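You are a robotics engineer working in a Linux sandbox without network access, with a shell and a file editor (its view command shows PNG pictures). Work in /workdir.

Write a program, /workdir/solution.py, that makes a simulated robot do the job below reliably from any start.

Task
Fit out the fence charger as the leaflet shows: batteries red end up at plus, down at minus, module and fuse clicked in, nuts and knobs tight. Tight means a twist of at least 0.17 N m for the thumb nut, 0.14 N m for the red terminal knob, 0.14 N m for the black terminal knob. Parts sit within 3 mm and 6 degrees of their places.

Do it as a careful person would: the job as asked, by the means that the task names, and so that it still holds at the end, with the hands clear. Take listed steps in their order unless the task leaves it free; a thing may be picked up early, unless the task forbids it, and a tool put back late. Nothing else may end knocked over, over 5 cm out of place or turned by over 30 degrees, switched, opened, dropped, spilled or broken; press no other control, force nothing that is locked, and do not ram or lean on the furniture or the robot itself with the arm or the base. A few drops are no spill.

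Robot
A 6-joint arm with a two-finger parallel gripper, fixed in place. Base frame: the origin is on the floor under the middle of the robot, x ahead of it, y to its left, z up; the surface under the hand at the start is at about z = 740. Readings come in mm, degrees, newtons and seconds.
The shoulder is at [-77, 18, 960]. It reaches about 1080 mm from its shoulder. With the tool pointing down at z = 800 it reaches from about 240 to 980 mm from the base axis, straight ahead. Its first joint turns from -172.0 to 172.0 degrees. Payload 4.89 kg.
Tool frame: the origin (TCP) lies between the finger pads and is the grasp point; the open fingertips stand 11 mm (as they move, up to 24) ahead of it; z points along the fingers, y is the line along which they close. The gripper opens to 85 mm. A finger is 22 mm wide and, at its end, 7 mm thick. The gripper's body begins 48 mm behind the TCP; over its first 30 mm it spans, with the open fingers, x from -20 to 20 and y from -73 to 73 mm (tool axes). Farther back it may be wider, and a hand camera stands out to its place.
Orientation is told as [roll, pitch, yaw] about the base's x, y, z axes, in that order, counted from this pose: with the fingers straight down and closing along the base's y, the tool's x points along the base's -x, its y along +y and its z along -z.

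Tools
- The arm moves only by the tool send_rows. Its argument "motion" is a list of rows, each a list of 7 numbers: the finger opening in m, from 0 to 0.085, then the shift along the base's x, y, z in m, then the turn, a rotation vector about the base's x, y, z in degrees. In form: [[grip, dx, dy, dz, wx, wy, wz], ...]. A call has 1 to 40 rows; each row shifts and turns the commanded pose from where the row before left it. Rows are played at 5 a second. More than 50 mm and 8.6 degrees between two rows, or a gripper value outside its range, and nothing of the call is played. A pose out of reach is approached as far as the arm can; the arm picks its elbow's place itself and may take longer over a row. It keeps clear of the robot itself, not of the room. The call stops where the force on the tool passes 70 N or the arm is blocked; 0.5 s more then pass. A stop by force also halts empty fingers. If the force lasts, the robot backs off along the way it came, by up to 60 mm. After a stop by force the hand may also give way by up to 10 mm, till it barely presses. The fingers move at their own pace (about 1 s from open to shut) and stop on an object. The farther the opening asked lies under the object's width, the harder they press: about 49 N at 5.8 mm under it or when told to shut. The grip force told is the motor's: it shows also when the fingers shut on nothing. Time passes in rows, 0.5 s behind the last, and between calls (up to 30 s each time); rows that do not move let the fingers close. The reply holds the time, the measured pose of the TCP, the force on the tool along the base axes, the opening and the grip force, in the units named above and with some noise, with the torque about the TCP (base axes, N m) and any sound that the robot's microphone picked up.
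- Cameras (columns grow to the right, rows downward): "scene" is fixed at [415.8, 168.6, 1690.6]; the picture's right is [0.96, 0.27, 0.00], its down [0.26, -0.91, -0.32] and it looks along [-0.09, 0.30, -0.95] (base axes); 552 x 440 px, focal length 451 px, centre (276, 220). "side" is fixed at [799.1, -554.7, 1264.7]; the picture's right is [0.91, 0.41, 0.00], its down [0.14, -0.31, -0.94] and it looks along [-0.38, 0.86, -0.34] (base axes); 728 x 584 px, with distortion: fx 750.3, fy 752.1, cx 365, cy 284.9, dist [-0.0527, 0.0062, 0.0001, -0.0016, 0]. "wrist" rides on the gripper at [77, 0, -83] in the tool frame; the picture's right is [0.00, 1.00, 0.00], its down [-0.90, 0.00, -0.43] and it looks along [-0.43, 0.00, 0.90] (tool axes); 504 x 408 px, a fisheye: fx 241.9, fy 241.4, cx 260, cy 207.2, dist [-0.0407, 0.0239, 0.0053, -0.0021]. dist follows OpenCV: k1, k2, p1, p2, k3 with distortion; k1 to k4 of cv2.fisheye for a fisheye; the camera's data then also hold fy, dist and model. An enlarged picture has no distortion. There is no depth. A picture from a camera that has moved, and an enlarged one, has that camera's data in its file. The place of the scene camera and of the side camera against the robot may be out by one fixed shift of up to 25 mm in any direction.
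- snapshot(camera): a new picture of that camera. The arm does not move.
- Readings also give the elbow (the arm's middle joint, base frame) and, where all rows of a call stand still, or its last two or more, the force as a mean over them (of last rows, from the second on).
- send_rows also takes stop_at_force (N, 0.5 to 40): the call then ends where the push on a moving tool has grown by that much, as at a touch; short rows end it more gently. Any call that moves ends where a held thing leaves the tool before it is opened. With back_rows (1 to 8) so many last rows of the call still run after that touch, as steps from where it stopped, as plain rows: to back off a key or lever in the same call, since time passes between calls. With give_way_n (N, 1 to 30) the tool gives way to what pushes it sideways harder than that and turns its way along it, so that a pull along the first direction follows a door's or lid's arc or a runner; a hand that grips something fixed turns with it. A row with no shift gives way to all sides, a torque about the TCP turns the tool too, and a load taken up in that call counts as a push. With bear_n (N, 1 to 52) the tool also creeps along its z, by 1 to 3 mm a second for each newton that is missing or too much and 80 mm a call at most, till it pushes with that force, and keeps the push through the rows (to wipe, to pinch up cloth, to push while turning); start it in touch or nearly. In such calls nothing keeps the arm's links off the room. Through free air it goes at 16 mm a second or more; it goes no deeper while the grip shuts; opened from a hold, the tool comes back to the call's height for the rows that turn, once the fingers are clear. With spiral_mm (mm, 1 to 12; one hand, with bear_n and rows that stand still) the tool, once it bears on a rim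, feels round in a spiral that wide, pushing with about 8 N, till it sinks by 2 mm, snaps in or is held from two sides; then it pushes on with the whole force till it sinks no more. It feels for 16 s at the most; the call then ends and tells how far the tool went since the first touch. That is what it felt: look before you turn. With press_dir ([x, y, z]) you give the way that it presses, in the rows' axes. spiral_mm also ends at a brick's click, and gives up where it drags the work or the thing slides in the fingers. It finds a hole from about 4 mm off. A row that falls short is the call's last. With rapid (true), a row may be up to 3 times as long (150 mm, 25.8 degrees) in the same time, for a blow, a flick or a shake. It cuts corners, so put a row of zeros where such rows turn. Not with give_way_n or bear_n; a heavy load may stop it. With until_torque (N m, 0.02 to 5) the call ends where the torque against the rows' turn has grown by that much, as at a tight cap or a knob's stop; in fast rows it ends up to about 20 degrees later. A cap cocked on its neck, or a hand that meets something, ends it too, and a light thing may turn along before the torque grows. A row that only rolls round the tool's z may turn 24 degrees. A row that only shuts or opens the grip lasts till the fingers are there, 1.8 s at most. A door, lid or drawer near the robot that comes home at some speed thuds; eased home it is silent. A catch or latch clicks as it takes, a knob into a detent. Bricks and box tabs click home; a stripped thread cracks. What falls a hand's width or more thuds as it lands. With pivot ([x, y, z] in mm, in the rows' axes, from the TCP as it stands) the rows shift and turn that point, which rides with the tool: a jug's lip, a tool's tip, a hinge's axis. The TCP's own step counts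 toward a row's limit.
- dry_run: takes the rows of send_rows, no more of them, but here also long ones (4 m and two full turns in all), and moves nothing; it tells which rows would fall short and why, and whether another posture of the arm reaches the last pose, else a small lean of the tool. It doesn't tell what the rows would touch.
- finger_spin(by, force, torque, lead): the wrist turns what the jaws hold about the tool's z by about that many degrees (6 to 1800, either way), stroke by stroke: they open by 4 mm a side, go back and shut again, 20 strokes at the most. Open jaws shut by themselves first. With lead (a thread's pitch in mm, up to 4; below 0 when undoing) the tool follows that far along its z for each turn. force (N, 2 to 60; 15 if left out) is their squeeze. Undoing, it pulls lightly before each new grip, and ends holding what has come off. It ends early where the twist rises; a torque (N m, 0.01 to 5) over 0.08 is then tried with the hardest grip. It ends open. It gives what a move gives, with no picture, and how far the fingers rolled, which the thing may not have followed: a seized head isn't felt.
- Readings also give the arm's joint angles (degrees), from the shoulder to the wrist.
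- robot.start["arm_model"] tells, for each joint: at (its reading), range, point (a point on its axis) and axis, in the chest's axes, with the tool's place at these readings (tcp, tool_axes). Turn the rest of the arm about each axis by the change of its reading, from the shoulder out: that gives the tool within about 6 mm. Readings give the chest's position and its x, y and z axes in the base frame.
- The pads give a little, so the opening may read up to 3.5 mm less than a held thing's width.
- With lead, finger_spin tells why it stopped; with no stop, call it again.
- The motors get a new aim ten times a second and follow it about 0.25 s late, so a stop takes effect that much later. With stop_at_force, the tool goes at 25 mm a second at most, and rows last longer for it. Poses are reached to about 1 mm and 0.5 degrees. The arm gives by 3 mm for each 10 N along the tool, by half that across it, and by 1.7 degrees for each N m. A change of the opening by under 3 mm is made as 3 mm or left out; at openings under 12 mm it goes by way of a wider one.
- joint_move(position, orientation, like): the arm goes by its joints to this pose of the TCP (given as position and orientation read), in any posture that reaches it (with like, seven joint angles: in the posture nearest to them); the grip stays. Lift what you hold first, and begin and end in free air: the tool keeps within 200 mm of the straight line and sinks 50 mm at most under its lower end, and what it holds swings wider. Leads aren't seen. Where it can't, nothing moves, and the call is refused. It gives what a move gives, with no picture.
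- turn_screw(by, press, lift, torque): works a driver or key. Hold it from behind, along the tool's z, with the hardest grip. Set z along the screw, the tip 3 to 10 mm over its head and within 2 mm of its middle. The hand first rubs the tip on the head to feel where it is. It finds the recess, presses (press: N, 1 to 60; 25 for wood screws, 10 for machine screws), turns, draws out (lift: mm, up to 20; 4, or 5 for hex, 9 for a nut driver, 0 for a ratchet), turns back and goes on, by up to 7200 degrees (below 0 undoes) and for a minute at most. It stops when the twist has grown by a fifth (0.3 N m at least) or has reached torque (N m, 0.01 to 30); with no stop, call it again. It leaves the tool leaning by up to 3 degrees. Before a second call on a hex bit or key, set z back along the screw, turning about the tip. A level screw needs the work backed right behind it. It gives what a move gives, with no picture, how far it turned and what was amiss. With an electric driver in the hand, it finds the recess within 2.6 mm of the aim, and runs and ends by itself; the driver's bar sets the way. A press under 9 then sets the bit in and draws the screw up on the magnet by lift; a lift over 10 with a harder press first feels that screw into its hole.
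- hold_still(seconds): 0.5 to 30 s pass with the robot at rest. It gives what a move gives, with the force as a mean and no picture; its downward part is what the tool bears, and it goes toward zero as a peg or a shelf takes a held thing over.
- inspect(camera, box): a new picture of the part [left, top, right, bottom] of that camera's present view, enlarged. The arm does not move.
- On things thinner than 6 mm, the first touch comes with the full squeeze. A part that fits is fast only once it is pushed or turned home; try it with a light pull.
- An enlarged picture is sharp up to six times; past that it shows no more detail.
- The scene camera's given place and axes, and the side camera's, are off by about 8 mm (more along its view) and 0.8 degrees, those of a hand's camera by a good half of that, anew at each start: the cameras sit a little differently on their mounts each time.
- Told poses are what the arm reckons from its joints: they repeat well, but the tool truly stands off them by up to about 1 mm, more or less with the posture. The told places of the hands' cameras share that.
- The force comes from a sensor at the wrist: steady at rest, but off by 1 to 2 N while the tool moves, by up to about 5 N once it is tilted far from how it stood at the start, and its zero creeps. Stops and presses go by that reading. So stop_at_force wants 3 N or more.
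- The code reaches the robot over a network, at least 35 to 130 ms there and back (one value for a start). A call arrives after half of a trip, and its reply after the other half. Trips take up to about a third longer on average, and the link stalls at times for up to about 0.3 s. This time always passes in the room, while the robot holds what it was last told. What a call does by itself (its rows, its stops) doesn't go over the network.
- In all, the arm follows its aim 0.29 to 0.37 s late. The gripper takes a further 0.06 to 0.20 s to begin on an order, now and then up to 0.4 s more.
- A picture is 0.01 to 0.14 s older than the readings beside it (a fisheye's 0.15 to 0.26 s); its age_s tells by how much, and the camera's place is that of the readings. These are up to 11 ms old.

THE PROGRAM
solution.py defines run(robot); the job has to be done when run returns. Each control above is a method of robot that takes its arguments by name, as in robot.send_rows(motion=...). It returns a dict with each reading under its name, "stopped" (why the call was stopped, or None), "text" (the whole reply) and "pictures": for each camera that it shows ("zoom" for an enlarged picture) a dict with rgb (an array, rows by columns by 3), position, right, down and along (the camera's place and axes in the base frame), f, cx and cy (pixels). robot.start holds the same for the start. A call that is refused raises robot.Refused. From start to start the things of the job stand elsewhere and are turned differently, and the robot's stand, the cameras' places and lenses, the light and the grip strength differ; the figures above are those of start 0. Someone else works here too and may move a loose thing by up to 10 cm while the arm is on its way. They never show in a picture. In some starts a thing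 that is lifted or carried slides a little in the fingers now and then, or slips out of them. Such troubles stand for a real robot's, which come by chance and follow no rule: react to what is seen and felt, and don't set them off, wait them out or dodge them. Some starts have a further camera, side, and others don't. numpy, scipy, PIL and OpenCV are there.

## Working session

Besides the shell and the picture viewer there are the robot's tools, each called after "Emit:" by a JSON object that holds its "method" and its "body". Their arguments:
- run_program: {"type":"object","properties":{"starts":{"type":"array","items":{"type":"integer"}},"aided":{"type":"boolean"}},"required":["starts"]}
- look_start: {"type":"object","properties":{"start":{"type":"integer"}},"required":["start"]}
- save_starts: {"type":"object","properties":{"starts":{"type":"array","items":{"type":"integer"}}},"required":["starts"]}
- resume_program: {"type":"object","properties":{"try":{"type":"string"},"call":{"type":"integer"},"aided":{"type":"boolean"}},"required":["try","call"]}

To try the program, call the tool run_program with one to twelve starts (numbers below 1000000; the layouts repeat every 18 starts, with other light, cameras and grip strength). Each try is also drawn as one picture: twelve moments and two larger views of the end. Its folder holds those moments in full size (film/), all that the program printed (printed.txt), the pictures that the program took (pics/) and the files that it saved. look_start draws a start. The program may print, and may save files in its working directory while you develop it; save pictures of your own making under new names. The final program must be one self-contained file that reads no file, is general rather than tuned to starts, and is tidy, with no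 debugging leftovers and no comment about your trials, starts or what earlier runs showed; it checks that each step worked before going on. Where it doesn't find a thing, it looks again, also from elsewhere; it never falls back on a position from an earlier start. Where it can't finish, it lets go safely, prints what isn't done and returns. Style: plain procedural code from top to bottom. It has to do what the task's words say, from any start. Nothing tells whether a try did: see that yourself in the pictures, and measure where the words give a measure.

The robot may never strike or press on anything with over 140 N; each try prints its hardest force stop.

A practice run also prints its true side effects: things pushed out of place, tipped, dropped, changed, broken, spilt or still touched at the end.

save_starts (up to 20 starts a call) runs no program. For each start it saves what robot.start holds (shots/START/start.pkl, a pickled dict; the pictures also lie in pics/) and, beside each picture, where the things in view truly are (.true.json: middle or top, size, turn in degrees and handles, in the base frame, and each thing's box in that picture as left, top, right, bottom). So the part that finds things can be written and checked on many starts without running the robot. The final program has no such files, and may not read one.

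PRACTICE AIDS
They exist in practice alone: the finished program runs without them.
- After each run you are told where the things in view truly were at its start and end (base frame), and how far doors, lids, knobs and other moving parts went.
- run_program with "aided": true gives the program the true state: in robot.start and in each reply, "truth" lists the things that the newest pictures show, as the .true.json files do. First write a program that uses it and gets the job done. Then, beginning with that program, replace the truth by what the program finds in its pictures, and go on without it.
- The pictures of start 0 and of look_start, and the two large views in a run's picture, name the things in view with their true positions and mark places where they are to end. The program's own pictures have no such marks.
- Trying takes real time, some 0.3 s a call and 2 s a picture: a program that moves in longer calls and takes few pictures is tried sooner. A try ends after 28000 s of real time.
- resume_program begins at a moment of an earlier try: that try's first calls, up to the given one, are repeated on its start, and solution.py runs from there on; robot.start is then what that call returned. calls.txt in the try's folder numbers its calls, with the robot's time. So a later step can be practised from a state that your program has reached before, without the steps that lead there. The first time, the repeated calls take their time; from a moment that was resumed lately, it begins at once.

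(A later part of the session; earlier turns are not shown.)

```bash
cd /workdir && sed -n 1,560p p2.py
```

```text
# ------------------------------------------------------------------ the hand, the arm and the room they need
# The spin is the angle of the arm's last joint; at 0 the camera is on the robot's side of the hand.

DOWN = turn(180 * Y)
GRIP_AHEAD = 18.3  # from the TCP to where the tool's axis crosses that of a gripped part
HOVER = 55.
MOST_SPIN = 163.
PALM = block(42, 80, -100, -48)
HAND_BALLS = np.array(
    [(0, y, z, 25) for y in (-20, 0, 20) for z in (-70, -88)] + [(0, 0, z, 46) for z in range(-125, -280, -25)]
    + [(81, 0, -97, 24), (55, 0, -105, 18)] + [(-44, y, z, 20) for y in (-10, 10) for z in (-92, -112)], float)


def tip_of(gap):
    return 57 * np.sqrt(1 - ((gap / 2 - 6.2) / 57) ** 2) - 33


@functools.lru_cache
def finger_pieces(gap):
    """Points that fill the convex pieces of both fingers, in the tool's frame."""
    half, tip = gap / 2, tip_of(gap)
    ends = [((11, half, half + 7.5, tip), (11, half, half + 7.5, tip - 6), 2),
            ((11, half, half + 14, tip - 6), (11, half, half + 14, tip - 34), 6),
            ((13, half, half + 16, tip - 34), (21, half, half + 32, tip - 47), 3),
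            ((21, half, half + 32, tip - 47), (22, 20, 73, -85), 6)]
    return [np.array([(x, side * y, z) for wide, inner, outer, z in np.linspace(near, far, count)
                      for x in np.linspace(-wide, wide, 5) for y in np.linspace(inner, outer, 3)])
            for side in (-1, 1) for near, far, count in ends]


def arm_frame(position, direction):
    """The wrist's middle, the normal of the arm's plane, and the tool's x at no spin."""
    wrist = position - 242 * direction
    reach = (wrist - W['shoulder'])[:2]
    normal = towards(heading(reach) + 90 - np.degrees(np.arcsin(134 / max(norm(reach), 135))))
    across = np.cross(normal, direction)
    return wrist, normal, across / norm(across)


def oriented(position, x, z):
    pose = shift(position)
    pose[:3, :3] = np.c_[x / norm(x), np.cross(z, x) / norm(x), z]
    return pose


def stance(position, direction, spin):
    return oriented(position, turn(spin * direction)[:3, :3] @ arm_frame(position, direction)[2], direction)


def spin_of(tool):
    x, _, z, position = tool[:3].T
    across = arm_frame(position, z)[2]
    return np.degrees(np.arctan2(np.cross(across, x) @ z, across @ x))


def arm_at(tool):
    """Balls that fill the wrist and the forearm, and by how much the arm stays within reach and off its own stand."""
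    wrist, normal, across = arm_frame(tool[:3, 3], tool[:3, 2])
    end = wrist + 100 * across - 127 * normal
    ahead = np.cross(normal, Z)
    out, up = (end - W['shoulder']) @ ahead, end[2] - W['shoulder'][2]
    span = np.hypot(out, up)
    rise = np.arctan2(up, out) + np.arccos(min(1., (425 ** 2 + span ** 2 - 392 ** 2) / (850 * span)))
    elbow = W['shoulder'] + 425 * (np.cos(rise) * ahead + np.sin(rise) * Z)
    middles = np.vstack([np.linspace(wrist, wrist + 120 * across, 4), np.linspace(end + 127 * normal, end, 4),
                         np.linspace(end, elbow, 8)])
    margin = min(803 - span, out - 160 + .65 * min(up, 0), 425 * np.cos(rise) + 95)
    return np.c_[middles, np.full(len(middles), 50)], margin


def bound(pose, points, is_round=False):
    """A box, or a cylinder about z, round points given in that pose."""
    low, high = points.min(0), points.max(0)
    return inv(pose @ shift((low + high) / 2)), (high - low) / 2, is_round


def bounds_of(kind, pose):
    return [bound(pose, piece['points'], kind in ROUND or len(piece['points']) == 72) for piece in solids_of(kind)]


def obstacles(but=None):
    """What the hand must keep clear of. Beyond both ends of the kit anything may stand."""
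    things = [('case', W['case'])] + fitted_parts() + [(t['kind'], t['pose']) for t in W['things'] if t is not but]
    bounds = [b for kind, pose in things for b in bounds_of(kind, pose)] + W['cells']
    bounds.append(bound(W['leaflet'] @ turn(-29 * X), block(428, 70, 0, 308, y=33)))
    bounds.append(bound(W['leaflet'], block(428, 100, 0, 170, y=150)))
    for end, side in zip(W['ends'], (-1, 1)):
        bounds.append(bound(W['bench'], block(400, 800, 0, 232, x=end + side * 310)))
    bounds.append(bound(raised(W['bench'], W['table'] - W['bench'][2, 3]), block(4000, 4000, -500, 0)))
    return [np.array(column) for column in zip(*bounds)]


def distances(points, bounds):
    """From each bound to each point; below 0 inside."""
    inverses, halves, is_round = bounds
    q = abs(points @ inverses[:, :3, :3].transpose(0, 2, 1) + inverses[:, None, :3, 3])
    q[is_round, :, 0], q[is_round, :, 1] = np.hypot(q[is_round, :, 0], q[is_round, :, 1]), 0
    q -= halves[:, None]
    return norm(np.maximum(q, 0), axis=2) + np.minimum(q.max(2), 0)


def clearance(tool, gap, bounds, load=None, least_margin=0.):
    """The least distance of hand, arm and load from the bounds, up to 30."""
    arm, margin = arm_at(tool)
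    if margin < least_margin:
        return -99.
    balls = np.vstack([np.c_[apply(tool, HAND_BALLS[:, :3]), HAND_BALLS[:, 3]], arm])
    points = apply(tool, np.vstack(finger_pieces(round(gap)) + ([] if load is None else [load])))
    middle = points.mean(0)
    near = distances(middle[None], bounds)[:, 0] < norm(points - middle, axis=1).max() + 30
    return min((distances(balls[:, :3], bounds) - balls[:, 3]).min(),
               distances(points, [column[near] for column in bounds]).min(initial=30.))


def tightness(tool, width, opening, bounds):
    """The cost of going straight down to a pose, and of working the fingers there; endless if they do not fit."""
    if clearance(tool, width, bounds) < .7 or clearance(tool, opening, bounds) < .7:
        return np.inf
    room = min(clearance(raised(tool, height), opening, bounds) for height in (5, 18, 36, HOVER))
    return max(0., 12 / room - 2) if room > 1.2 else np.inf


def awkwardness(tool):
    """The cost of the hand's lean and spin, endless past their limits, and of earlier trouble in this pose."""
    back, inwards = -tool[:3, 2], W['shoulder'] - tool[:3, 3]
    lean, aside = np.degrees(np.arccos(np.clip(back[2], -1, 1))), abs(wrap(heading(back) - heading(inwards)))
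    if lean > 73 or (lean > 32 and aside > 100):
        return np.inf
    spin = abs(spin_of(tool))
    if spin > MOST_SPIN:
        return np.inf
    troubles = sum((abs(tool - other) < [.2, .2, .2, 15]).all() for other in W['troubles'])
    return spin / 200 + lean / 45 * (aside / 60) ** 2 + 4 * troubles


def cheapest(options, judge):
    """The option whose own cost and judged cost are least together, or None."""
    best = None
    for option in sorted(options, key=lambda option: option['cost']):
        if option['cost'] >= (best['cost'] if best else np.inf):
            break
        cost = option['cost'] + judge(option)
        if cost < (best['cost'] if best else np.inf):
            best = dict(option, cost=cost)
    return best


# ------------------------------------------------------------------ moving

STILL = np.zeros(6)


def note(reply):
    W['tool'] = shift(reply['position']) @ DOWN
    W['tool'][:3, :3] = Rotation.from_euler('xyz', reply['orientation'], degrees=True).as_matrix() @ DOWN[:3, :3]
    W['gap'], W['squeeze'] = reply['finger_gap'], reply['grip_force']
    W['force'] = np.array(reply.get('mean force', reply['wrist_force']))
    W['twist'] = reply['wrist_torque'][2]
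    W['heard'] += str(reply.get('heard', ''))
    return reply


def send(steps, **options):
    """Plays twists as rows; gives the reason if they were stopped or fell short."""
    for first in range(0, len(steps), 40):
        rows = [[W['opening'] / 1000, *map(float, step[:3] / 1000), *map(float, step[3:])]
                for step in steps[first:first + 40]]
        reply = note(W['robot'].send_rows(motion=rows, **options))
        stopped = reply['stopped'] or next((name for name in reply if name.startswith('out of reach')), None)
        if W['held'] and ('left the tool' in (stopped or '') or W['gap'] < W['held']['width'] - 4.5):
            kind, W['held'] = W['held']['kind'], None
            raise RuntimeError(f'the {kind} slipped out of the fingers')
        if stopped:
            return stopped
    return None


def jaws(opening, pause=0):
    W['opening'] = float(np.clip(opening, 0, 85))
    for _ in range(3):
        send([STILL] * (1 + pause))
        if abs(W['gap'] - W['opening']) < 2 or (W['gap'] > W['opening'] and W['squeeze'] > 10):
            break


def steps_along(poses):
    return [twist_between(a, b) for a, b in zip(poses, poses[1:])]


def line(a, b, stride=42.):
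    """Poses one row apart from a to b, between which the last joint turns evenly."""
    first, last = (np.r_[pose[:3, 3], pose[:3, 2], spin_of(pose)] for pose in (a, b))
    count = max(1, norm(last[:3] - first[:3]) / stride, norm(twist_between(a, b)[3:]) / 8.2)
    while True:
        poses = [stance(s[:3], s[3:6] / norm(s[3:6]), s[6]) for s in np.linspace(first, last, int(np.ceil(count)) + 1)]
        widest = max(norm(step[3:]) for step in steps_along(poses))
        if widest < 8.4:
            return poses
        count = np.ceil(count) * widest / 8.2


def move(goal, stride=42., pause=0, **options):
    return send(steps_along(line(W['tool'], goal, stride)) + [STILL] * pause, **options)


def settle(goal):
    """A short free move that ends exactly at the goal."""
    for _ in range(3):
        miss = twist_between(W['tool'], goal)
        if norm(miss[:3]) < .6 and norm(miss[3:]) < .3:
            break
        if move(goal, 20., pause=1):
            raise RuntimeError('the hand was held up')


def lower(depth, force=4., stride=1.5):
    """Goes straight down, but no farther than to a touch. True if there was one."""
    count = max(1, int(np.ceil(depth / stride)))
    return bool(send([np.r_[-depth / count * Z, 0, 0, 0]] * count + [STILL] * 2, stop_at_force=force))


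def height_over(pose):
    return W['tool'][2, 3] - pose[2, 3]


def ease(zero):
    """Gives way to the force on the hand till the reading is back at its zero."""
    for _ in range(4):
        force, along = W['force'] - zero, W['tool'][:3, 2]
        if norm(force) < 2:
            break
        send([np.r_[.14 * (force + (force @ along) * along), 0, 0, 0], STILL, STILL])


def load_points():
    held = W['held']
    return held and np.vstack(corners_at([(held['kind'], inv(held['hold']))]))[::3]


def travel(goal, opening=None):
    """Goes to a pose by the shortest clear way, lifting the hand and taking it in or out as need be."""
    start, bounds, load = W['tool'], obstacles(), load_points()
    if opening is not None:
        W['opening'] = float(opening)
    gaps = {W['gap']} if W['held'] else {W['gap'], W['opening']}
    least_margin = min(0., arm_at(start)[1], arm_at(goal)[1]) - 2

    def room(pose):
        return min(clearance(pose, gap, bounds, load, least_margin) for gap in gaps)

    def via(pose, height, inwards):
        place = pose[:3, 3] + inwards * towards(heading(W['shoulder'] - pose[:3, 3]))
        return stance(np.r_[place[:2], max(place[2], W['table'] + height)], pose[:3, 2], spin_of(pose))

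    wanted = min(22., room(start) - 1, room(goal) - 1)
    ways = [[start, goal]] + [[start, via(start, height, inwards), via(goal, height, inwards), goal]
                              for height in (130, 170, 220, 290, 370) for inwards in (0, 70, 160, -60, -130)]
    best, best_room = None, min(wanted, 2.)
    for way in ways:
        poses = [start] + [pose for a, b in zip(way, way[1:]) if norm(twist_between(a, b)) > .01
                           for pose in line(a, b, 24. if W['held'] else 42.)[1:]]
        halves = [nudged(a, step / 2) for a, step in zip(poses, steps_along(poses))]
        least = wanted
        for pose in halves + poses:
            least = min(least, room(pose))
            if least < best_room:
                break
        else:
            best, best_room = poses, least
            if least >= wanted:
                break
    if best is None:
        raise RuntimeError('there is no clear way for the hand')
    if send(steps_along(best) + [STILL] * 2):
        reached = np.argmin([norm(twist_between(pose, W['tool'])) for pose in best])
        for pose in best[:reached + 1][::-1]:
            move(pose)
        raise RuntimeError('the hand was held up on its way')


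def withdraw(height=HOVER):
    move(raised(W['tool'], height), 20., pause=2)


# ------------------------------------------------------------------ looking

def hand_view(points, least_half=42.):
    """An enlarged picture from the hand camera that takes in these points."""
    lens = W['lens']
    c = apply(inv(W['tool'] @ W['camera'] @ W['mount']), points)
    off = np.maximum(norm(c[:, :2], axis=1), 1e-6)
    pixels = [lens['cx'], lens['cy']] + c[:, :2] * (lens['f'] * np.arctan2(off, c[:, 2]) / off)[:, None]
    half = np.clip(np.ptp(pixels, axis=0).max() / 2 + 10, least_half, max(least_half, 140))
    middle = np.clip((pixels.min(0) + pixels.max(0)) / 2, half, np.array(lens['rgb'].shape[1::-1]) - half)
    reply = W['robot'].inspect(camera='wrist', box=[int(edge) for edge in (*(middle - half), *(middle + half))])
    view = view_of(reply['pictures']['zoom'], True)
    view['hand'] = [apply(W['tool'], points) for points in finger_pieces(round(W['gap'])) + [PALM]]
    view['screens'] = [planes_of(points) for points in view['hand']]
    return view


def look_at(target, distance, swing=0., slant=13., half=110.):
    """A view of a point, slanted from the vertical and swung round from the robot's side, or as near as can be."""
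    options = []
    changes = (0, 50, 110, 170), (0, 12, 25, -15, -30, -45), (0, 30, -30, 60, -60)
    for farther, steeper, round_by in itertools.product(*changes):
        facing = turn((heading(target - W['shoulder']) - 11 + swing + round_by) * Z)
        eye = target + (facing @ turn(-(slant + steeper) * Y))[:3, 2] * (distance + farther)
        tool = facing @ turn((13 - slant - steeper) * Y) @ DOWN
        tool[:3, 3] = eye - apply(tool, W['camera'][:3, 3])
        if abs(spin_of(tool)) < MOST_SPIN:
            options.append(dict(tool=tool, cost=farther / 60 + max(steeper / 12, -steeper / 8) + abs(round_by) / 40))
    bounds, load = obstacles(), load_points()
    best = cheapest(options, lambda option: 0 if clearance(option['tool'], 85, bounds, load) > 20 else np.inf)
    if best is None:
        return None
    travel(best['tool'], None if W['held'] else 85)
    return hand_view(target[None], half)


def set_case(pose):
    """Keeps the case's pose, and a frame under it whose y points away from the robot."""
    W['case'] = pose
    away = np.sign(pose[:3, 1] @ (pose[:3, 3] - W['shoulder']))
    return raised(pose @ turn(90 * (1 - away) * Z), -CASE_HEIGHT)


def search_places():
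    reach = np.mean([norm((W['tool'][:3, 3] - W['shoulder'])[:2]), 750])
    ahead = heading(W['tool'][:3, 3] - W['shoulder'])
    return [np.r_[(W['shoulder'] + reach * towards(ahead + by))[:2], W['table']] for by in (0, -35, 35, -70, 70, -105)]


def find_case():
    """Finds the case, first roughly with the fixed camera, then with the hand camera."""
    middle, _, area = green_patch(view_of(W['robot'].snapshot(camera='scene')['pictures']['scene'], False))
    for place in [middle] * int(area > 12000) + search_places():
        for _ in range(2):
            view = look_at(place, 470, half=135)
            pose, support = case_in(view) if view else (None, 0.)
            if support > .5:
                W['bench'] = set_case(pose)
                W['leaflet'] = W['bench'] @ shift(70 * Y)
                return
            place, _, area = green_patch(view) if view else (None, 0., 0.)
            if area < 3000:
                break
    raise RuntimeError('the case is not to be seen')


def press_point(point, most_depth):
    """Touches a point from above with the shut fingertips; gives the force read just before."""
    bounds = obstacles()
    options = [dict(tool=stance(point + tip_of(0) * Z, -Z, spin), cost=abs(spin - spin_of(W['tool'])) / 200)
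               for spin in range(-150, 151, 15)]
    best = cheapest(options, lambda option: tightness(raised(option['tool'], 4), 0, 0, bounds))
    if best is None:
        raise RuntimeError('there is no room to press')
    travel(raised(best['tool'], 30), 0)
    settle(raised(best['tool'], 7))
    zero = W['force']
    lower(7 + most_depth, stride=1.)
    return zero


def calibrate():
    """Measures the case and the hand camera's seat from four sides and by a touch, and reads the signs."""
    for _ in range(3):
        sides = (340, 0, 0), (330, 95, 6), (330, -95, 6), (300, 0, 35)
        views = [look_at(W['case'][:3, 3], *side, half=130) for side in sides]
        views = [view for view in views if view]
        pose, support = reconcile(views), 0.
        for reach in (5., 3., 3.):
            pose, support = refine('case', pose, views, UPRIGHT_MOVES, reach, calibrate=True)
        signs = [sign for sign in (plus_bores(view, pose) for view in views) if sign]
        if support > .7 and signs and signs.count(signs[0]) == len(signs):
            W['table'] = pose[2, 3] - CASE_HEIGHT
            W['bench'] = set_case(pose)
            W['leaflet'] = W['bench'] @ shift(70 * Y)
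            find_leaflet()
            press_point(apply(pose, [94, -3, 0]), 6)
            error = height_over(pose) - tip_of(0)
            withdraw()
            print('calibrated', support, 'touch error', error)  # dbg
            if abs(error) < 5:
                W['table'] += error
                W['leaflet'] = raised(W['leaflet'], error)
                W['bench'] = set_case(refine('case', raised(pose, error), views, ON_TABLE, 3., calibrate=True)[0])
                W['plus'] = signs[0]
                return
        W['mount'] = np.eye(4)
        find_case()
    raise RuntimeError('the case could not be measured')


def find_leaflet():
    """Finds the leaflet's stand; till then it is taken to be right behind the case."""
    for swing, distance in ((0, 520), (-30, 560), (30, 560)):
        view = look_at(apply(W['bench'], 130 * Y), distance, swing, 30, 140)
        if view:
            poses = [W['bench'] @ shift(150 * Y) @ turn(yaw * Z) for yaw in np.arange(-35, 36, 2.5)]
            pose, score = best_match('leaflet', poses, view, 200, planes_at([('case', W['case'])]), 6.)
            print('leaflet', score)  # dbg
            if score > .55:
                W['leaflet'] = pose
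                return


def over_case():
    """The bodies that may hide parts of the case."""
    held = W['held']
    return planes_at(fitted_parts() + ([(held['kind'], W['tool'] @ inv(held['hold']))] if held else []))


def track_case(view):
    """Follows the case's small shifts; False if the view does not show it where it was."""
    level = raised(W['case'], W['table'] + CASE_HEIGHT - W['case'][2, 3])
    pose, support = refine('case', level, [view], UPRIGHT_MOVES * [[.1], [.1], [.1], [.03]], 3., over_case())
    print('  case', twist_between(W['case'], pose).round(2), round(support, 2))  # dbg
    if support > .6:
        W['case'] = pose
    return support > .6


def refind_case(first_swing=0):
    """Looks at the case from above and finds it anew if it has been moved; gives the view."""
    for swing in (first_swing, 80, -60):
        view = look_at(W['case'][:3, 3], 380, swing, half=130)
        if view is None:
            continue
        if not track_case(view):
            poses = [W['case'] @ turn(yaw * Z) for yaw in range(-45, 46, 3)]
            pose, score = best_match('case', poses, view, 130, over_case(), 6.)
            print('  case moved', twist_between(W['case'], pose).round(2), round(score, 2))  # dbg
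            if score < .5:
                continue
            W['case'] = pose
            track_case(view)
        return view
    raise RuntimeError('the case is not to be seen')


def place_of(thing):
    return middle_of(thing['kind'], thing['pose'])


def along_bench(thing):
    return apply(inv(W['bench']), place_of(thing))[0]


def among_the_kit(thing):
    return W['ends'][0] - 30 < along_bench(thing) < W['ends'][1] + 30


def on_case(thing):
    return place_of(thing)[2] > W['case'][2, 3]


def from_tray(thing):
    return min((norm(place_of(thing) - spot) for spot in W['tray']), default=np.inf)


def forget(things):
    W['things'] = [thing for thing in W['things'] if not any(thing is other for other in things)]


def take_in(view):
    """Brings the list of loose things, and that of the bare spots on the table, up to date from a view."""
    found, shown = things_in(view)
    plain = cv2.erode(np.uint8(shown), np.ones((31, 31), np.uint8), borderValue=0)

    def in_plain_sight(thing):
        return sample(plain, project(view, place_of(thing))[None, None])[0, 0] > 0

    things = [dict(thing, view=view) for thing in found]
    for old in W['things']:
        same = [new for new in things if new['kind'] == old['kind'] and norm(place_of(new) - place_of(old)) < 25]
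        pose, score = best_match(old['kind'], [old['pose']], view, 4, planes_at([('case', W['case'])]))
        if in_plain_sight(old) and any(new['score'] > score - .01 for new in same):
            continue
        things = [new for new in things if not any(new is other for other in same)]
        if score > LEAST_SCORE[old['kind']] + (-.08 if in_plain_sight(old) else .1):
            things.append(dict(old, pose=pose, score=score, view=view))
        elif not in_plain_sight(old):
            things.append(old)
    W['things'] = []
    for thing in sorted(things, key=lambda t: (list(PATCHES).index(t['kind']), -t['score'])):
        place = place_of(thing)
        if thing['kind'] == 'holder':
            spare = any(t['kind'] == 'holder' for t in W['things']) or from_tray(thing) < 90
        else:
            spare = any((planes @ np.r_[place, 1]).max() < 4 for t in W['things']
                        for planes in planes_at([(t['kind'], t['pose'])]))
        likely = among_the_kit(thing) or thing['score'] > LEAST_SCORE[thing['kind']]
        if likely and not spare and norm(place - W['case'][:3, 3]) < 700:
            W['things'].append(thing)
    for thing in W['things']:
        if thing['kind'] == 'battery' and not W['fitted'] and from_tray(thing) > 40:
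            W['tray'].append(place_of(thing))
            cell = shift(apply(thing['pose'], 30 * Z) * [1, 1, 0]) @ turn(heading(thing['pose'][:3, 0]) * Z)
            W['cells'].append(bound(raised(cell, W['table']), block(76, 96, 0, 6)))
    spots = apply(W['bench'], level_grid(-200 * Y, 320, 40).reshape(-1, 3))
    pixels = project(view, spots[:, None] + level_grid(np.zeros(3), 60, 10).reshape(-1, 3))
    bare = (sample(colour_map(view, 'wood'), pixels) > .5).mean(1) > .97
    for number in np.flatnonzero(in_frame(view, pixels).all(1)):
        W['bare'][number] = spots[number] if bare[number] else None


SURVEY = [(300, -60), (0, -90), (-300, -30), (150, 110), (-150, -280), (200, -300), (480, -200), (480, 100),
          (-450, -220), (-450, 130), (-150, 130)]


def survey(places, swing=0.):
    for x, y in places:
        view = look_at(apply(W['bench'], [x, y, 0]), 460, swing)
        if view:
            take_in(view)
    spread = [along_bench(t) for t in W['things'] if t['kind'] in ('battery', 'cover') and t['score'] > .7]
    W['ends'] = [min([W['ends'][0]] + spread), max([W['ends'][1]] + spread)]


def survey_case(kind, view):
    """Lists any part of this kind that has come to lie on the case or on its cover."""
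    tops = [(W['case'], block(300, 124, 0, 10), fitted_parts())]
    for name, pose in fitted_parts():
        if name == 'cover':
            tops.append((raised(pose, 26.5), block(172, 92, 0, 10), [p for p in fitted_parts() if p[0] != 'cover']))
    for pose, top, parts in tops:
        allowed = covered(view, [apply(pose, top)]) & ~covered(view, view['hand'] + corners_at(parts))
        for pixel in patches(view, kind, allowed):
            rest, score = identify(kind, view, pixel, pose[2, 3], planes_at(parts))
            known = any(t['kind'] == kind and norm(place_of(t) - middle_of(kind, rest)) < 20 for t in W['things'])
            if score > LEAST_SCORE[kind] - .1 and not known:
                W['things'].append(dict(kind=kind, pose=rest, score=score, view=view))


def examine(thing):
    """Measures a part from three sides, since it may lie on or lean against something. None if it is not there."""
    kind, place = thing['kind'], place_of(thing)
    views = [look_at(place, 230, *side, 50 + size_of(kind) / 2) for side in ((-80, 30), (80, 30), (0, 18))]
    views = [view for view in views if view]
    if len(views) < 2:
        return thing if thing['view'] and thing['score'] > LEAST_SCORE[kind] and among_the_kit(thing) else None
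    apart = [(t['kind'], t['pose']) for t in W['things'] if t['kind'] == 'holder' or norm(place_of(t) - place) > 40]
    pose, score = fit_freely(kind, thing['pose'], views, planes_at([('case', W['case'])] + fitted_parts() + apart))
    print('  examined', kind, middle_of(kind, pose).round(1), pose[2, :3].round(2), round(score, 2), 'was', place.round(1), thing['pose'][2, :3].round(2), round(thing['score'], 2))  # dbg
    place, lowest = middle_of(kind, pose), np.vstack(corners_at([(kind, pose)]))[:, 2].min()
    if among_the_kit(thing):
        real = score > LEAST_SCORE[kind] - (.08 if on_case(thing) else .14)
    else:  # out there, other things of like colour may stand
        real = score > LEAST_SCORE[kind] + .03 and lowest < W['table'] + 4
    if not real or any(norm(middle_of(*part) - place) < 12 for part in fitted_parts()):
        return None
    if kind in ROUND:
        pose = oriented(pose[:3, 3], np.cross(pose[:3, 2], Z), pose[:3, 2])
    forget([t for t in W['things'] if t['kind'] != 'holder' and norm(place_of(t) - place) < 18] or [thing])
    W['things'].append(dict(kind=kind, pose=pose, score=score, view=views[-1]))
    return W['things'][-1]
```

```bash
cd /workdir && sed -n 561,1140p p2.py
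```

```text
def confirmed(kind, swing, dismissed):
    """The handiest known part of this kind that a closer look still shows, or None."""
    def merit(thing):
        place = place_of(thing)
        troubles = sum(norm(place - other[:3, 3]) < 35 for other in W['troubles'])
        nearness = .3 * on_case(thing) + .3 * among_the_kit(thing) - norm(place - W['shoulder']) / 2e3
        return thing['score'] + nearness - .15 * troubles

    for _ in range(6):
        guesses = [t for t in W['things'] if t['kind'] == kind and all(norm(place_of(t) - d) > 15 for d in dismissed)]
        if not guesses:
            break
        guess = max(guesses, key=merit)
        view = look_at(place_of(guess), 290, swing)
        if view:
            take_in(view)
        seen = [t for t in W['things'] if t['kind'] == kind and view and t['view'] is view
                and norm(place_of(t) - place_of(guess)) < 60]
        nearest = thing = min(seen, key=lambda t: norm(place_of(t) - place_of(guess)), default=None)
        if kind == W['astray'] or (thing and (thing['score'] < LEAST_SCORE[kind] + .08 or not among_the_kit(thing))):
            thing = examine(thing or guess)
        if thing:
            W['ends'] = [min(W['ends'][0], along_bench(thing)), max(W['ends'][1], along_bench(thing))]
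            forget([t for t in W['things'] if on_case(t) and t is not thing])
            return thing
        dismissed.append(place_of(guess))
        forget([guess, nearest])
    return None


def find(kind):
    """A loose part of this kind. If none is known, the table and the case are searched, from two sides."""
    for swing in ((0, 40, -40)[len(W['troubles']) % 3], 55):
        dismissed = []
        for place in ['known'] + SURVEY[:3] + ['case'] + SURVEY[3:]:
            if place == 'case':
                W['astray'] = kind
                survey_case(kind, refind_case(swing))
            elif place != 'known':
                survey([place], swing)
            thing = confirmed(kind, swing, dismissed)
            if thing:
                return thing
    raise LookupError(f'no loose {kind} is to be seen')


def height_on(kind, seat, view):
    """How far over its seat a part stands in a view; None if it is not there."""
    if view is None:
        return None
    others = planes_at([('case', W['case'])] + [(k, W['case'] @ s) for k, s in W['fitted'] if s is not seat])
    poses = [raised(W['case'] @ seat, height) for height in np.arange(0, ENTRY[kind] + 3, 2.)]
    pose, score = best_match(kind, poses, view, 0, others, freedoms=FREE[:3] * [[.03], [.03], [1]])
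    height = pose[2, 3] - poses[0][2, 3]
    print('  seen', kind, 'height', round(height, 1), 'score', round(score, 2))  # dbg
    return height if score > (LEAST_SCORE[kind] if kind in THREADED else .4) else None


# ------------------------------------------------------------------ choosing grips

def open_seats(kind):
    if kind == 'battery':
        seats = [shift([*bore, -BORE_DEPTH]) if plus else shift([*bore, BATTERY_LENGTH - BORE_DEPTH]) @ UPTURNED
                 for bore, plus in zip(BORES, W['plus'])]
    else:
        seats = SEATS[kind]
    return [seat for seat in seats if not any(k == kind and norm(s[:2, 3] - seat[:2, 3]) < 1 for k, s in W['fitted'])]


def turns_of(kind):
    """The turns about its own axis after which a part is the same."""
    return [turn(angle * Z) for angle in range(0, 360, 15 if kind in ROUND else 180)]


def grips_on(kind, pose, bounds):
    """The ways in which the hand can take a part in this pose, easiest first."""
    (thin, wide), heights = GRIPS[kind]
    axis, corners = pose[:3, 2], np.vstack(corners_at([(kind, pose)]))
    standing = abs(axis[2]) > .7
    leans = [45 if kind == 'battery' or axis[2] < .9 else 25] if standing else [35, 45, 55] + [70] * (kind == 'fuse')
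    leans = [0] + leans + [-lean for lean in leans]
    if kind in ROUND:
        closings = [(pose[:3, :3] @ towards(angle), thin, leans) for angle in range(0, 180, 15)]
        closings = closings if standing else [min(closings, key=lambda closing: abs(closing[0][2]))]
    else:
        closings = [(pose[:3, 1], thin, leans), (pose[:3, 0], wide, leans)]
    closings.append((axis, length_of(kind), (0, 30, -30)))
    grips = []
    for (closing, width, leans), sign in itertools.product(closings, (1, -1)):
        for lean in leans if width and abs(closing[2]) < .4 else ():
            up = (Z - closing[2] * closing) / norm(closing[:2])
            z = turn(lean * closing)[:3, :3] @ -up
            height = width / 2 if closing is axis else heights[int(z @ axis > -.5) + int(z @ axis > .5)]
            if kind in THREADED and .4 < abs(z @ axis) < .87:  # a leaning finger must not reach past the far end
                height = 13.5 if z @ axis < 0 else length_of(kind) - 13.5
            tool = oriented(pose[:3, 3] + height * axis - GRIP_AHEAD * z, np.cross(sign * closing, z), z)
            lowest = (apply(tool, finger_pieces(round(width))[0]) @ up).min()
            least_lift = max(0., (corners @ up).min() + 1.5 - lowest)
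            overlap = (corners @ up).max() - lowest - least_lift
            lifts = [0] + [lift for lift in (1.5, 4, 9) if overlap > 5 + 1.5 * lift]
            cost = awkwardness(tool) + 2 * (closing is axis) + 3 * (0 < abs(lean) < 35) + 10 * abs(closing[2])
            options = [dict(tool=shift((least_lift + lift) * up + aside * np.cross(closing, up)) @ tool,
                            cost=cost + lift / 2 + abs(aside) + (16 - spare) / 8 + 4 * (spare < 8),
                            opening=width + spare)
                       for spare in (16, 11, 8, 5) for lift in lifts for aside in (0, 6, -6)]
            grip = cheapest(options, lambda option: tightness(option['tool'], width, option['opening'], bounds))
            if grip:
                grips.append(dict(grip, width=width, hold=inv(pose) @ grip['tool'], kind=kind, origin=pose))
    return sorted(grips, key=lambda grip: grip['cost'])


def placing_for(grip, bounds, spares=(6,)):
    """The best open seat for a gripped part, with how far short of it and how wide the hand is to let go."""
    kind, options = grip['kind'], []
    for seat, own_turn in itertools.product(open_seats(kind), turns_of(kind)):
        tool = W['case'] @ seat @ own_turn @ grip['hold']
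        cost = awkwardness(tool)
        if kind == 'battery':  # far bores first, so that no battery stands in the way of the next
            cost += (900 - norm(apply(W['case'], seat[:3, 3] * [1, 1, 0]) - W['shoulder'])) / 40
        for short, spare in itertools.product(SHORT_OF_SEAT[kind], spares):
            options.append(dict(seat=seat @ own_turn, short=short, spare=spare, tool=raised(tool, short),
                                cost=cost + short / (1 if kind in PLUGS else 6) + 6 - spare))
    return cheapest(options, lambda o: tightness(o['tool'], grip['width'], grip['width'] + o['spare'], bounds))


def grip_for_seat(grips, bounds):
    """The best of the easiest few grips that take a part straight to a seat, or None."""
    placings = ((grip, placing_for(grip, bounds)) for grip in grips)
    plans = itertools.islice(((grip['cost'] + way['cost'], grip) for grip, way in placings if way), 3)
    return min(plans, key=lambda plan: plan[0], default=(0, None))[1]


def rests_for(kind, bounds):
    """Poses in which a part may be set down to be taken anew, handiest first."""
    if kind == 'fuse':
        yield from W['case'] @ FUSE_ON_COVER
    spots = [spot for spot in W['bare'].values() if spot is not None
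             and np.sort(distances(spot[None] + 10 * Z, bounds)[:, 0])[1] > 65]
    spots.sort(key=lambda spot: norm(spot - W['bench'][:3, 3]) + 2 * abs(norm((spot - W['shoulder'])[:2]) - 560))
    for (orientation, height, period), spot in itertools.product(SET_DOWN[kind], spots[:24:3]):
        for yaw in (0, 180, 30, -30, 150, -150, 60, -60, 120, -120) if period else (0,):
            rest = turn((heading(W['shoulder'] - spot) + 90 + yaw) * Z) @ orientation
            yield shift(spot + height * Z - middle_of(kind, rest) * [1, 1, 0]) @ rest


def ways_to_set_down(kind, grips, bounds):
    """For each resting pose that can be reached, the best grip and the pose that it gives the part."""
    for pose in rests_for(kind, bounds):
        options = [dict(grip=grip, pose=pose @ own_turn, tool=raised(pose @ own_turn @ grip['hold'], 1.5))
                   for grip in grips for own_turn in turns_of(kind)]
        options = [dict(option, cost=option['grip']['cost'] + awkwardness(option['tool']))
                   for option in options if abs(option['tool'][2, 1]) < .1]
        best = cheapest(options, lambda o: tightness(o['tool'], o['grip']['width'], o['grip']['width'] + 9, bounds))
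        if best:
            yield best['grip'], best['pose']


def plan_for(thing, choosy):
    """A grip that takes a part straight to a seat, or else a grip and a better place from which to take it."""
    kind, bounds = thing['kind'], obstacles(but=thing)
    grips = grips_on(kind, thing['pose'], bounds)
    direct = grip_for_seat(grips, bounds)
    poor = direct and (direct['cost'] > grips[0]['cost'] + 4 if kind in PLUGS else direct['hold'][2, 2] > -.8)
    if direct and not (poor and choosy):
        return direct, None
    plans = [(direct, None)] if direct else []
    for grip, rest in ways_to_set_down(kind, grips, bounds):
        askew = (nudged(rest, by * FREE[5]) for by in (-5, 5))
        if all(grip_for_seat(grips_on(kind, pose, bounds), bounds) for pose in askew):
            return grip, rest
        plans.append((grip, rest))
    if not plans:
        W['troubles'].append(shift(place_of(thing)))
        raise RuntimeError(f'there is no room to grip the {kind}')
    return plans[0]


# ------------------------------------------------------------------ handling parts

def pick_up(thing, grip):
    kind, W['aim'] = thing['kind'], grip['tool']
    travel(raised(grip['tool'], HOVER), grip['opening'])
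    view = hand_view(np.vstack(corners_at([(kind, thing['pose'])])), 55)
    others = planes_at([('case', W['case'])] + [(t['kind'], t['pose']) for t in W['things'] if t is not thing])
    pose, score = best_match(kind, [thing['pose']], view, 6, others)
    print('  close look', twist_between(thing['pose'], pose).round(1), round(score, 2))  # dbg
    if score < LEAST_SCORE[kind] - .1:
        raise RuntimeError(f'the {kind} is no longer where it was')
    if not right_way_up(kind, pose, view) and kind != W['astray']:
        raise RuntimeError(f'the {kind} lies another way than it seemed')
    if kind == 'battery' or grip['tool'][2, 2] > -.87:  # one slanted view cannot tell height from distance
        joint, support = refine(kind, pose, [view, thing['view']], UPRIGHT_MOVES, 3., others)
        pose = joint if support > .55 else pose
    thing['pose'], tool = pose, pose @ grip['hold']
    moved = norm(tool[:3, 3] - grip['tool'][:3, 3]) > 2
    if moved and tightness(tool, grip['width'], grip['opening'], obstacles(but=thing)) == np.inf:
        raise RuntimeError(f'the {kind} has to be taken another way')
    settle(raised(tool, 36))
    touched = lower(32, 5., 4.)
    if not touched:
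        settle(raised(tool, 4))
        touched = lower(4, 4., 1.)
    if touched and height_over(tool) > 2.5:
        raise RuntimeError(f'something is in the way of the fingers at the {kind}')
    if touched:
        move(raised(W['tool'], 1.5), pause=1)
    hold = inv(pose) @ W['tool']
    hold = hold @ shift((inv(hold) - inv(grip['hold']))[1, 3] * Y)  # the fingers centre the part
    jaws(grip['width'] - 9, pause=2)
    print('  gripped', kind, 'gap', W['gap'], 'force', W['force'].round(1), 'touched', touched)  # dbg
    if abs(W['gap'] - grip['width'] + .5) > 3.5:
        jaws(grip['opening'])
        raise RuntimeError(f'the fingers did not get hold of the {kind}')
    forget([thing])
    W['held'] = dict(grip, hold=hold, origin=pose)
    if send([3 * FREE[2]] * 3, stop_at_force=25.):
        move(tool, pause=1)
        let_go(grip['opening'] - grip['width'])
        raise RuntimeError(f'the {kind} is held fast')
    send([12 * FREE[2]] * 4)


def measure_hold():
    """Measures how the held part sits between the fingers. The farther it has slid, the plainer that must show."""
    held = W['held']
    kind, expected = held['kind'], W['tool'] @ inv(held['hold'])
    x, y, z = W['tool'][:3, :3].T
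    pinch, none = apply(W['tool'], GRIP_AHEAD * Z), np.zeros(3)
    view = hand_view(np.vstack(corners_at([(kind, expected)])))
    freedoms = np.array([np.r_[.15 * x, none], np.r_[.15 * z, none], np.r_[.05 * y, none],
                         np.r_[.2 * np.radians(np.cross(y, expected[:3, 3] - pinch)), .2 * y], np.r_[none, .05 * z]])
    fits = [refine(kind, expected, [view], freedoms * [[.3], [.15], [1], [.05], [.3]], 1.5),
            refine(kind, expected, [view], freedoms, 2.5)]
    for angles in ([0], range(-40, 41, 5)):
        poses = [shift(pinch) @ turn(angle * y) @ shift(-pinch) @ expected for angle in angles]
        pose = best_match(kind, poses, view, 12, margin=1.8, plane=W['tool'] @ ON_SIDE, freedoms=freedoms)[0]
        fits.append(refine(kind, pose, [view], freedoms, 1.5))

    def merit(pose, support):
        slide, tilt = middle_of(kind, pose) - middle_of(kind, expected), twist_between(expected, pose)[3:]
        return support + match(kind, pose, view, 1.8, none[None])[0] - .04 * norm(slide) - .02 * norm(tilt)

    pose, support = max(fits, key=lambda fit: merit(*fit))
    print('  hold', (inv(W['tool']) @ pose)[:3, 3].round(1) - inv(held['hold'])[:3, 3].round(1), (W['tool'][:3, :3].T @ twist_between(expected, pose)[3:]).round(1), round(support, 2), [k for k, f in enumerate(fits) if f[0] is pose])  # dbg
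    if support > .4:
        held['hold'] = inv(pose) @ W['tool']


def let_go(spare):
    width, W['held'] = W['held']['width'], None
    jaws(width + spare, pause=1)


def set_down(pose):
    """Sets the held part down in this pose."""
    kind = W['held']['kind']
    travel(raised(pose @ W['held']['hold'], HOVER))
    measure_hold()
    settle(raised(pose @ W['held']['hold'], 14))
    zero = W['force']
    lower(17)
    ease(zero)
    let_go(9)
    withdraw()
    W['things'].append(dict(kind=kind, pose=pose, score=1.2, view=None))


def line_up():
    """Carries the held part over an open seat and measures both there; gives the placing."""
    kind, case_checked = W['held']['kind'], False
    for _ in range(5):
        placing = placing_for(W['held'], obstacles(), (6, 4, 3))
        if placing is None:
            raise RuntimeError(f'the {kind} cannot reach its seat in this grip')
        W['aim'], seated = placing['tool'], W['case'] @ placing['seat']
        above = raised(seated @ W['held']['hold'], ENTRY[kind] + 45)
        aside = -125 * W['bench'][:3, 1] * (kind == 'cover')  # the cover would hide the case
        travel(shift(aside) @ above)
        around = level_grid(np.r_[seated[:2, 3], W['case'][2, 3]], 70, 140).reshape(-1, 3)
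        if not track_case(hand_view(around)) and not case_checked:
            refind_case()
            case_checked = True
            continue
        if aside.any():
            travel(above)
        before = W['held']['hold']
        measure_hold()
        change = twist_between(before, W['held']['hold'])
        if norm(change[:3]) < 5 and norm(change[3:]) < 6:
            return placing
    raise RuntimeError(f'the {kind} does not sit still in the fingers')


def push(force, zero, most_depth):
    """Pushes down step by step to a click, a force or a depth; gives how far it went on after it first bore."""
    start, bearing = W['tool'], None
    for _ in range(18):
        pressure = W['force'][2] - zero[2]
        if bearing is None and pressure > 3:
            bearing = W['tool']
        if 'snap' in W['heard'] or pressure > force or -height_over(start) > most_depth:
            break
        send([-1.1 * FREE[2]] * 2 + [STILL] * 2)
        print('    push', round(-height_over(start), 1), (W['force'] - zero).round(1), W['heard'])  # dbg
    advance = -height_over(start if bearing is None else bearing)
    ease(zero)
    return advance


# Where a part is tried, as distance and direction from the seat's middle, and with which multiple of the usual push.
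TRIALS = ([(0, 0, 1)] + [(1.5, angle, 1) for angle in (90, 270, 0, 180)] + [(0, 0, 1.8)]
          + [(2.1, angle, 1.3) for angle in range(45, 360, 90)] + [(3.2, angle, 1.3) for angle in range(0, 360, 45)])


def feel_in(placing):
    """Lowers the held part into or onto its seat. Where it lands on the rim, it is tried round about."""
    kind, entry = W['held']['kind'], ENTRY[W['held']['kind']]
    for number, (radius, angle, harder) in enumerate(TRIALS):
        goal = W['case'] @ shift(radius * towards(angle)) @ placing['seat'] @ W['held']['hold']
        settle(raised(goal, entry + 3.5))
        zero = W['force']
        lower(entry + 3.5 - placing['short'], 4.5 * (1 if kind in PLUGS else harder))
        inside = height_over(goal) < entry - (6 if kind in THREADED else 3)
        if kind in PLUGS and not inside:  # a socket resists from its mouth on, but gives way
            inside = push(15 * harder, zero, 4.5) > 2.2
        print('  try', number, 'in by', round(entry - height_over(goal), 1), inside, 'force', (W['force'] - zero).round(1), 'off', twist_between(goal, W['tool'])[:2].round(1), W['heard'])  # dbg
        if inside:
            return goal, zero
        move(raised(W['tool'], 6), pause=2)
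        if number % 3 == 0:
            measure_hold()
    raise RuntimeError(f'the {kind} does not go onto its seat')


def put_in():
    """Takes the held part to a seat and lets it go there; gives the seat."""
    kind, placing = W['held']['kind'], line_up()
    W['heard'] = ''
    goal, zero = feel_in(placing)
    if kind in PLUGS:
        push(46., zero, height_over(goal) - (placing['short'] or -3))
    elif kind not in THREADED:
        for _ in range(3):
            left = height_over(goal) - placing['short']
            if left > 1.5:
                ease(zero)
                lower(left, 8.)
                print('  again', round(height_over(goal) - placing['short'], 1), (W['force'] - zero).round(1))  # dbg
    ease(zero)
    let_go(placing['spare'])
    if kind not in THREADED:
        withdraw()
    return placing['seat']


# ------------------------------------------------------------------ making parts fast

def press_top(kind, seat, height, force):
    """Presses with the fingertips on a part that stands up to so high over its seat; gives how high it then is."""
    seated = W['case'] @ seat
    top = np.vstack(corners_at([(kind, seated)]))[:, 2].max()
    zero = press_point(np.r_[seated[:2, 3], top + height], height + 6)
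    push(force, zero, W['tool'][2, 3] - tip_of(0) - top + 4)
    left = W['tool'][2, 3] - tip_of(0) - top
    withdraw()
    print('  pressed', kind, round(left, 1), W['heard'])  # dbg
    return left


def roll(angle, step=24., **options):
    count = int(np.ceil(abs(angle) / step))
    return send([np.r_[0, 0, 0, angle / count * W['tool'][:3, 2]]] * count + [STILL], **options)


def tighten(kind, first, last):
    """Turns on in small steps with the hardest grip; gives the greatest twist reached."""
    width, wanted = GRIPS[kind][0][0], LEAST_TWIST[kind] + .11
    if spin_of(W['tool']) > last - 70:
        roll(max(first, last - 90) - spin_of(W['tool']))
    rest = np.mean([note(W['robot'].hold_still(seconds=.5))['wrist_torque'][2] for _ in range(2)])
    jaws(width - 9, pause=1)
    twists = [0.]
    while max(twists) < wanted and max(twists[-8:]) + (len(twists) < 9) > .06 and spin_of(W['tool']) < last - 3:
        roll(4. if max(twists[-3:]) < .14 else 1.5)
        twists.append(W['twist'] - rest)
        print('    tighten', round(spin_of(W['tool']), 1), round(twists[-1], 3), W['gap'], W['heard'])  # dbg
        if sum(twist > wanted - .05 for twist in twists) > 4:
            break
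    jaws(width + 8, pause=1)
    return max(twists)


def screw_home(kind, seat):
    """Runs a nut or knob down its thread, stroke by stroke, and tightens it. False if that fails."""
    width = GRIPS[kind][0][0]
    place = (W['case'] @ seat)[:3, 3] + ((3.5 if kind == 'nut' else 6.) + tip_of(width)) * Z
    bounds = obstacles()
    free = [spin for spin in range(-160, 161, 10) if clearance(stance(place, -Z, spin), width + 9, bounds) > 2.5]
    arc = max(np.split(free, np.flatnonzero(np.diff(free) > 10) + 1), key=len)
    if len(arc) < 5:
        raise RuntimeError(f'there is no room to turn the {kind}')
    first, last = arc[0] + 4, arc[-1] - 4
    W['opening'] = width + 9.
    if W['tool'][2, 2] > -.99 or norm(W['tool'][:3, 3] - place) > 20 or not first <= spin_of(W['tool']) <= last:
        withdraw(40)
        travel(stance(place + 45 * Z, -Z, first))
    settle(stance(np.r_[place[:2], W['tool'][2, 3]], -Z, spin_of(W['tool'])))
    if lower(W['tool'][2, 3] - place[2], 5., 4.):
        withdraw()
        return False
    turned = 0.  # dbg
    for _ in range(int(3600 / (last - first)) + 2):
        if spin_of(W['tool']) > first + 5:
            roll(first - spin_of(W['tool']))
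        if norm(W['tool'][:3, 3] - place) > 1.3:
            settle(stance(place, -Z, spin_of(W['tool'])))
        zero, rest, begun = W['force'], W['twist'], spin_of(W['tool'])  # dbg
        jaws(width - 5)
        if W['squeeze'] < 10 or W['gap'] < width - 3.5:
            break
        stopped = roll(last - spin_of(W['tool']), until_torque=.1)
        turned += spin_of(W['tool']) - begun  # dbg
        print('  stroke', round(turned), 'twist', round(W['twist'] - rest, 3), 'force', (W['force'] - zero).round(1), 'gap', W['gap'], (stopped or '')[:40], W['heard'])  # dbg
        jaws(width + 8)
        twist = tighten(kind, first, last) if 'torque' in (stopped or '') else 0.
        if twist > LEAST_TWIST[kind] + .06:
            print('  screwed', kind, round(turned))  # dbg
            print(f'The {kind} is tightened to {twist:.2f} N m.')
            withdraw()
            return True
    jaws(width + 8)
    withdraw()
    return False


def height_seen(kind, seat):
    """How far over its seat a part stands; looked at from more sides unless it is plainly home. None if it is gone."""
    corners = np.vstack(corners_at([(kind, W['case'] @ seat)]))
    heights = [height_on(kind, seat, hand_view(corners, 60))]
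    for swing in (0, 60, -60):
        if heights[-1] is None or (heights[-1] > 2.5 and kind in THREADED):
            heights.append(height_on(kind, seat, look_at(corners.mean(0), 220, swing, 25, 70)))
    return min((height for height in heights if height is not None), default=None)


def make_fast(kind, seat):
    """Sees to it that a part which was let go at its seat is home. False if it is not there."""
    if kind in PLUGS and 'snap' in W['heard']:
        return True
    tight = kind in THREADED and screw_home(kind, seat)
    height = height_seen(kind, seat)
    if kind in THREADED:
        if height is not None and (height > 2.5 or not tight):
            raise RuntimeError(f'the {kind} is not screwed home')
        return tight
    if kind in PLUGS:
        height = press_top(kind, seat, ENTRY[kind], 50.)
    elif height is None or height < -2.5:  # what does not show plainly is felt for
        height = press_top(kind, seat, ENTRY[kind], 0.)
    elif height > 2.5:
        height = press_top(kind, seat, height, 25. if kind == 'cover' else 50.)
    return -4 < height <= 2.5 or (kind in PLUGS and 'snap' in W['heard'])


# ------------------------------------------------------------------ the job

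ORDER = ['battery'] * 6 + ['cover', 'nut', 'nut', 'module', 'fuse', 'red knob', 'black knob']


def missing():
    kinds = list(ORDER)
    for kind, _ in W['fitted']:
        kinds.remove(kind)
    return kinds


def free_the_hand():
    """Lifts the hand clear and puts a held part back where it came from."""
    if W['tool'][2, 3] < W['table'] + 150:
        if not W['held'] and W['opening'] < W['gap'] - 2:
            jaws(W['gap'] + 8)
        withdraw()
    if W['held']:
        set_down(W['held']['origin'])


def fetch(kind):
    """Gets a part of this kind into the hand, in a grip that takes it to a seat."""
    for moves in range(5):
        thing = find(kind)
        grip, rest = plan_for(thing, choosy=moves < (1 if kind in PLUGS else 3 if kind in THREADED else 0))
        print(kind, 'at', place_of(thing).round(), round(thing['score'], 2), 'grip', grip['width'], grip['opening'], round(grip['cost'], 1), 'lean', round(np.degrees(np.arccos(min(1, -grip['tool'][2, 2])))), 'rest', rest is not None)  # dbg
        pick_up(thing, grip)
        if rest is None:
            return
        W['aim'] = rest @ grip['hold']
        set_down(rest)
    raise RuntimeError(f'the {kind} cannot be taken in a fitting grip')


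def review_batteries():
    """Makes sure that all batteries are in the right way up before the cover hides them."""
    doubtful = [seat for _, seat in W['fitted']]
    for swing in (0, 60, -60):
        view = refind_case(swing)
        doubtful = [seat for seat in doubtful if not battery_shows(view, seat)]
        if not doubtful:
            return
    W['fitted'] = [(kind, seat) for kind, seat in W['fitted'] if not any(seat is other for other in doubtful)]
    raise LookupError('a battery is missing or the wrong way up')


def fit(kind):
    """Fits one part of this kind, starting afresh whenever something goes amiss."""
    seat = None
    if W['astray'] != kind:
        W['astray'] = None
    for attempt in range(14):
        W['aim'] = None
        try:
            if attempt:
                spot = apply(inv(W['bench']), W['tool'][:3, 3])[:2]
                free_the_hand()
                view = refind_case()
                if seat is None and kind == 'battery':  # it may have dropped right into a bore
                    seat = next((s for s in open_seats(kind) if battery_shows(view, s)), None)
                if seat is None:
                    survey_case(kind, view)
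                    survey([spot])
            elif kind == 'cover':
                review_batteries()
            if seat is None:
                fetch(kind)
                seat = put_in()
            if make_fast(kind, seat):
                W['fitted'].append((kind, seat))
                print('fitted', kind)  # dbg
                return
            seat = None
            raise RuntimeError(f'the {kind} is not on its seat')
        except (RuntimeError, ValueError, W['robot'].Refused) as trouble:
            print(f'Trying again: {trouble}.')
            W['troubles'] += [W['aim']] * (W['aim'] is not None)
            W['astray'] = kind
    raise LookupError(f'the {kind} could not be fitted')


def begin(robot):
    W.clear()
    W.update(robot=robot, mount=np.eye(4), table=740., wood=np.float32([.39, -.44, 4.5]), heard='', held=None,
             things=[], fitted=[], cells=[], troubles=[], aim=None, astray=None, tray=[], bare={}, ends=[-300., 300.],
             lens=robot.start['pictures']['wrist'],
             shoulder=np.array(robot.start['chest position']) + robot.start['arm_model']['point'][0])
    note(robot.start)
    W['opening'] = min(85., W['gap'])
    W['camera'] = inv(W['tool']) @ view_of(W['lens'], True)['told']
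    W['case'] = W['bench'] = W['leaflet'] = shift(-1000 * Z)


def run(robot):
    begin(robot)
    try:
        find_case()
        calibrate()
        survey(SURVEY[:3])
        for kind in ORDER:
            fit(kind)
    except (RuntimeError, ValueError, LookupError, robot.Refused) as trouble:
        print(f'Stopped: {trouble}.')
    try:
        free_the_hand()
        if W['case'][2, 3] > 0:
            look_at(W['case'][:3, 3], 380)
    except (RuntimeError, ValueError, robot.Refused) as trouble:
        print(f'The hand stays where it is: {trouble}.')
    print('Not done: ' + ', '.join(missing()) if missing() else 'Done: the fence charger is fitted out.')
```

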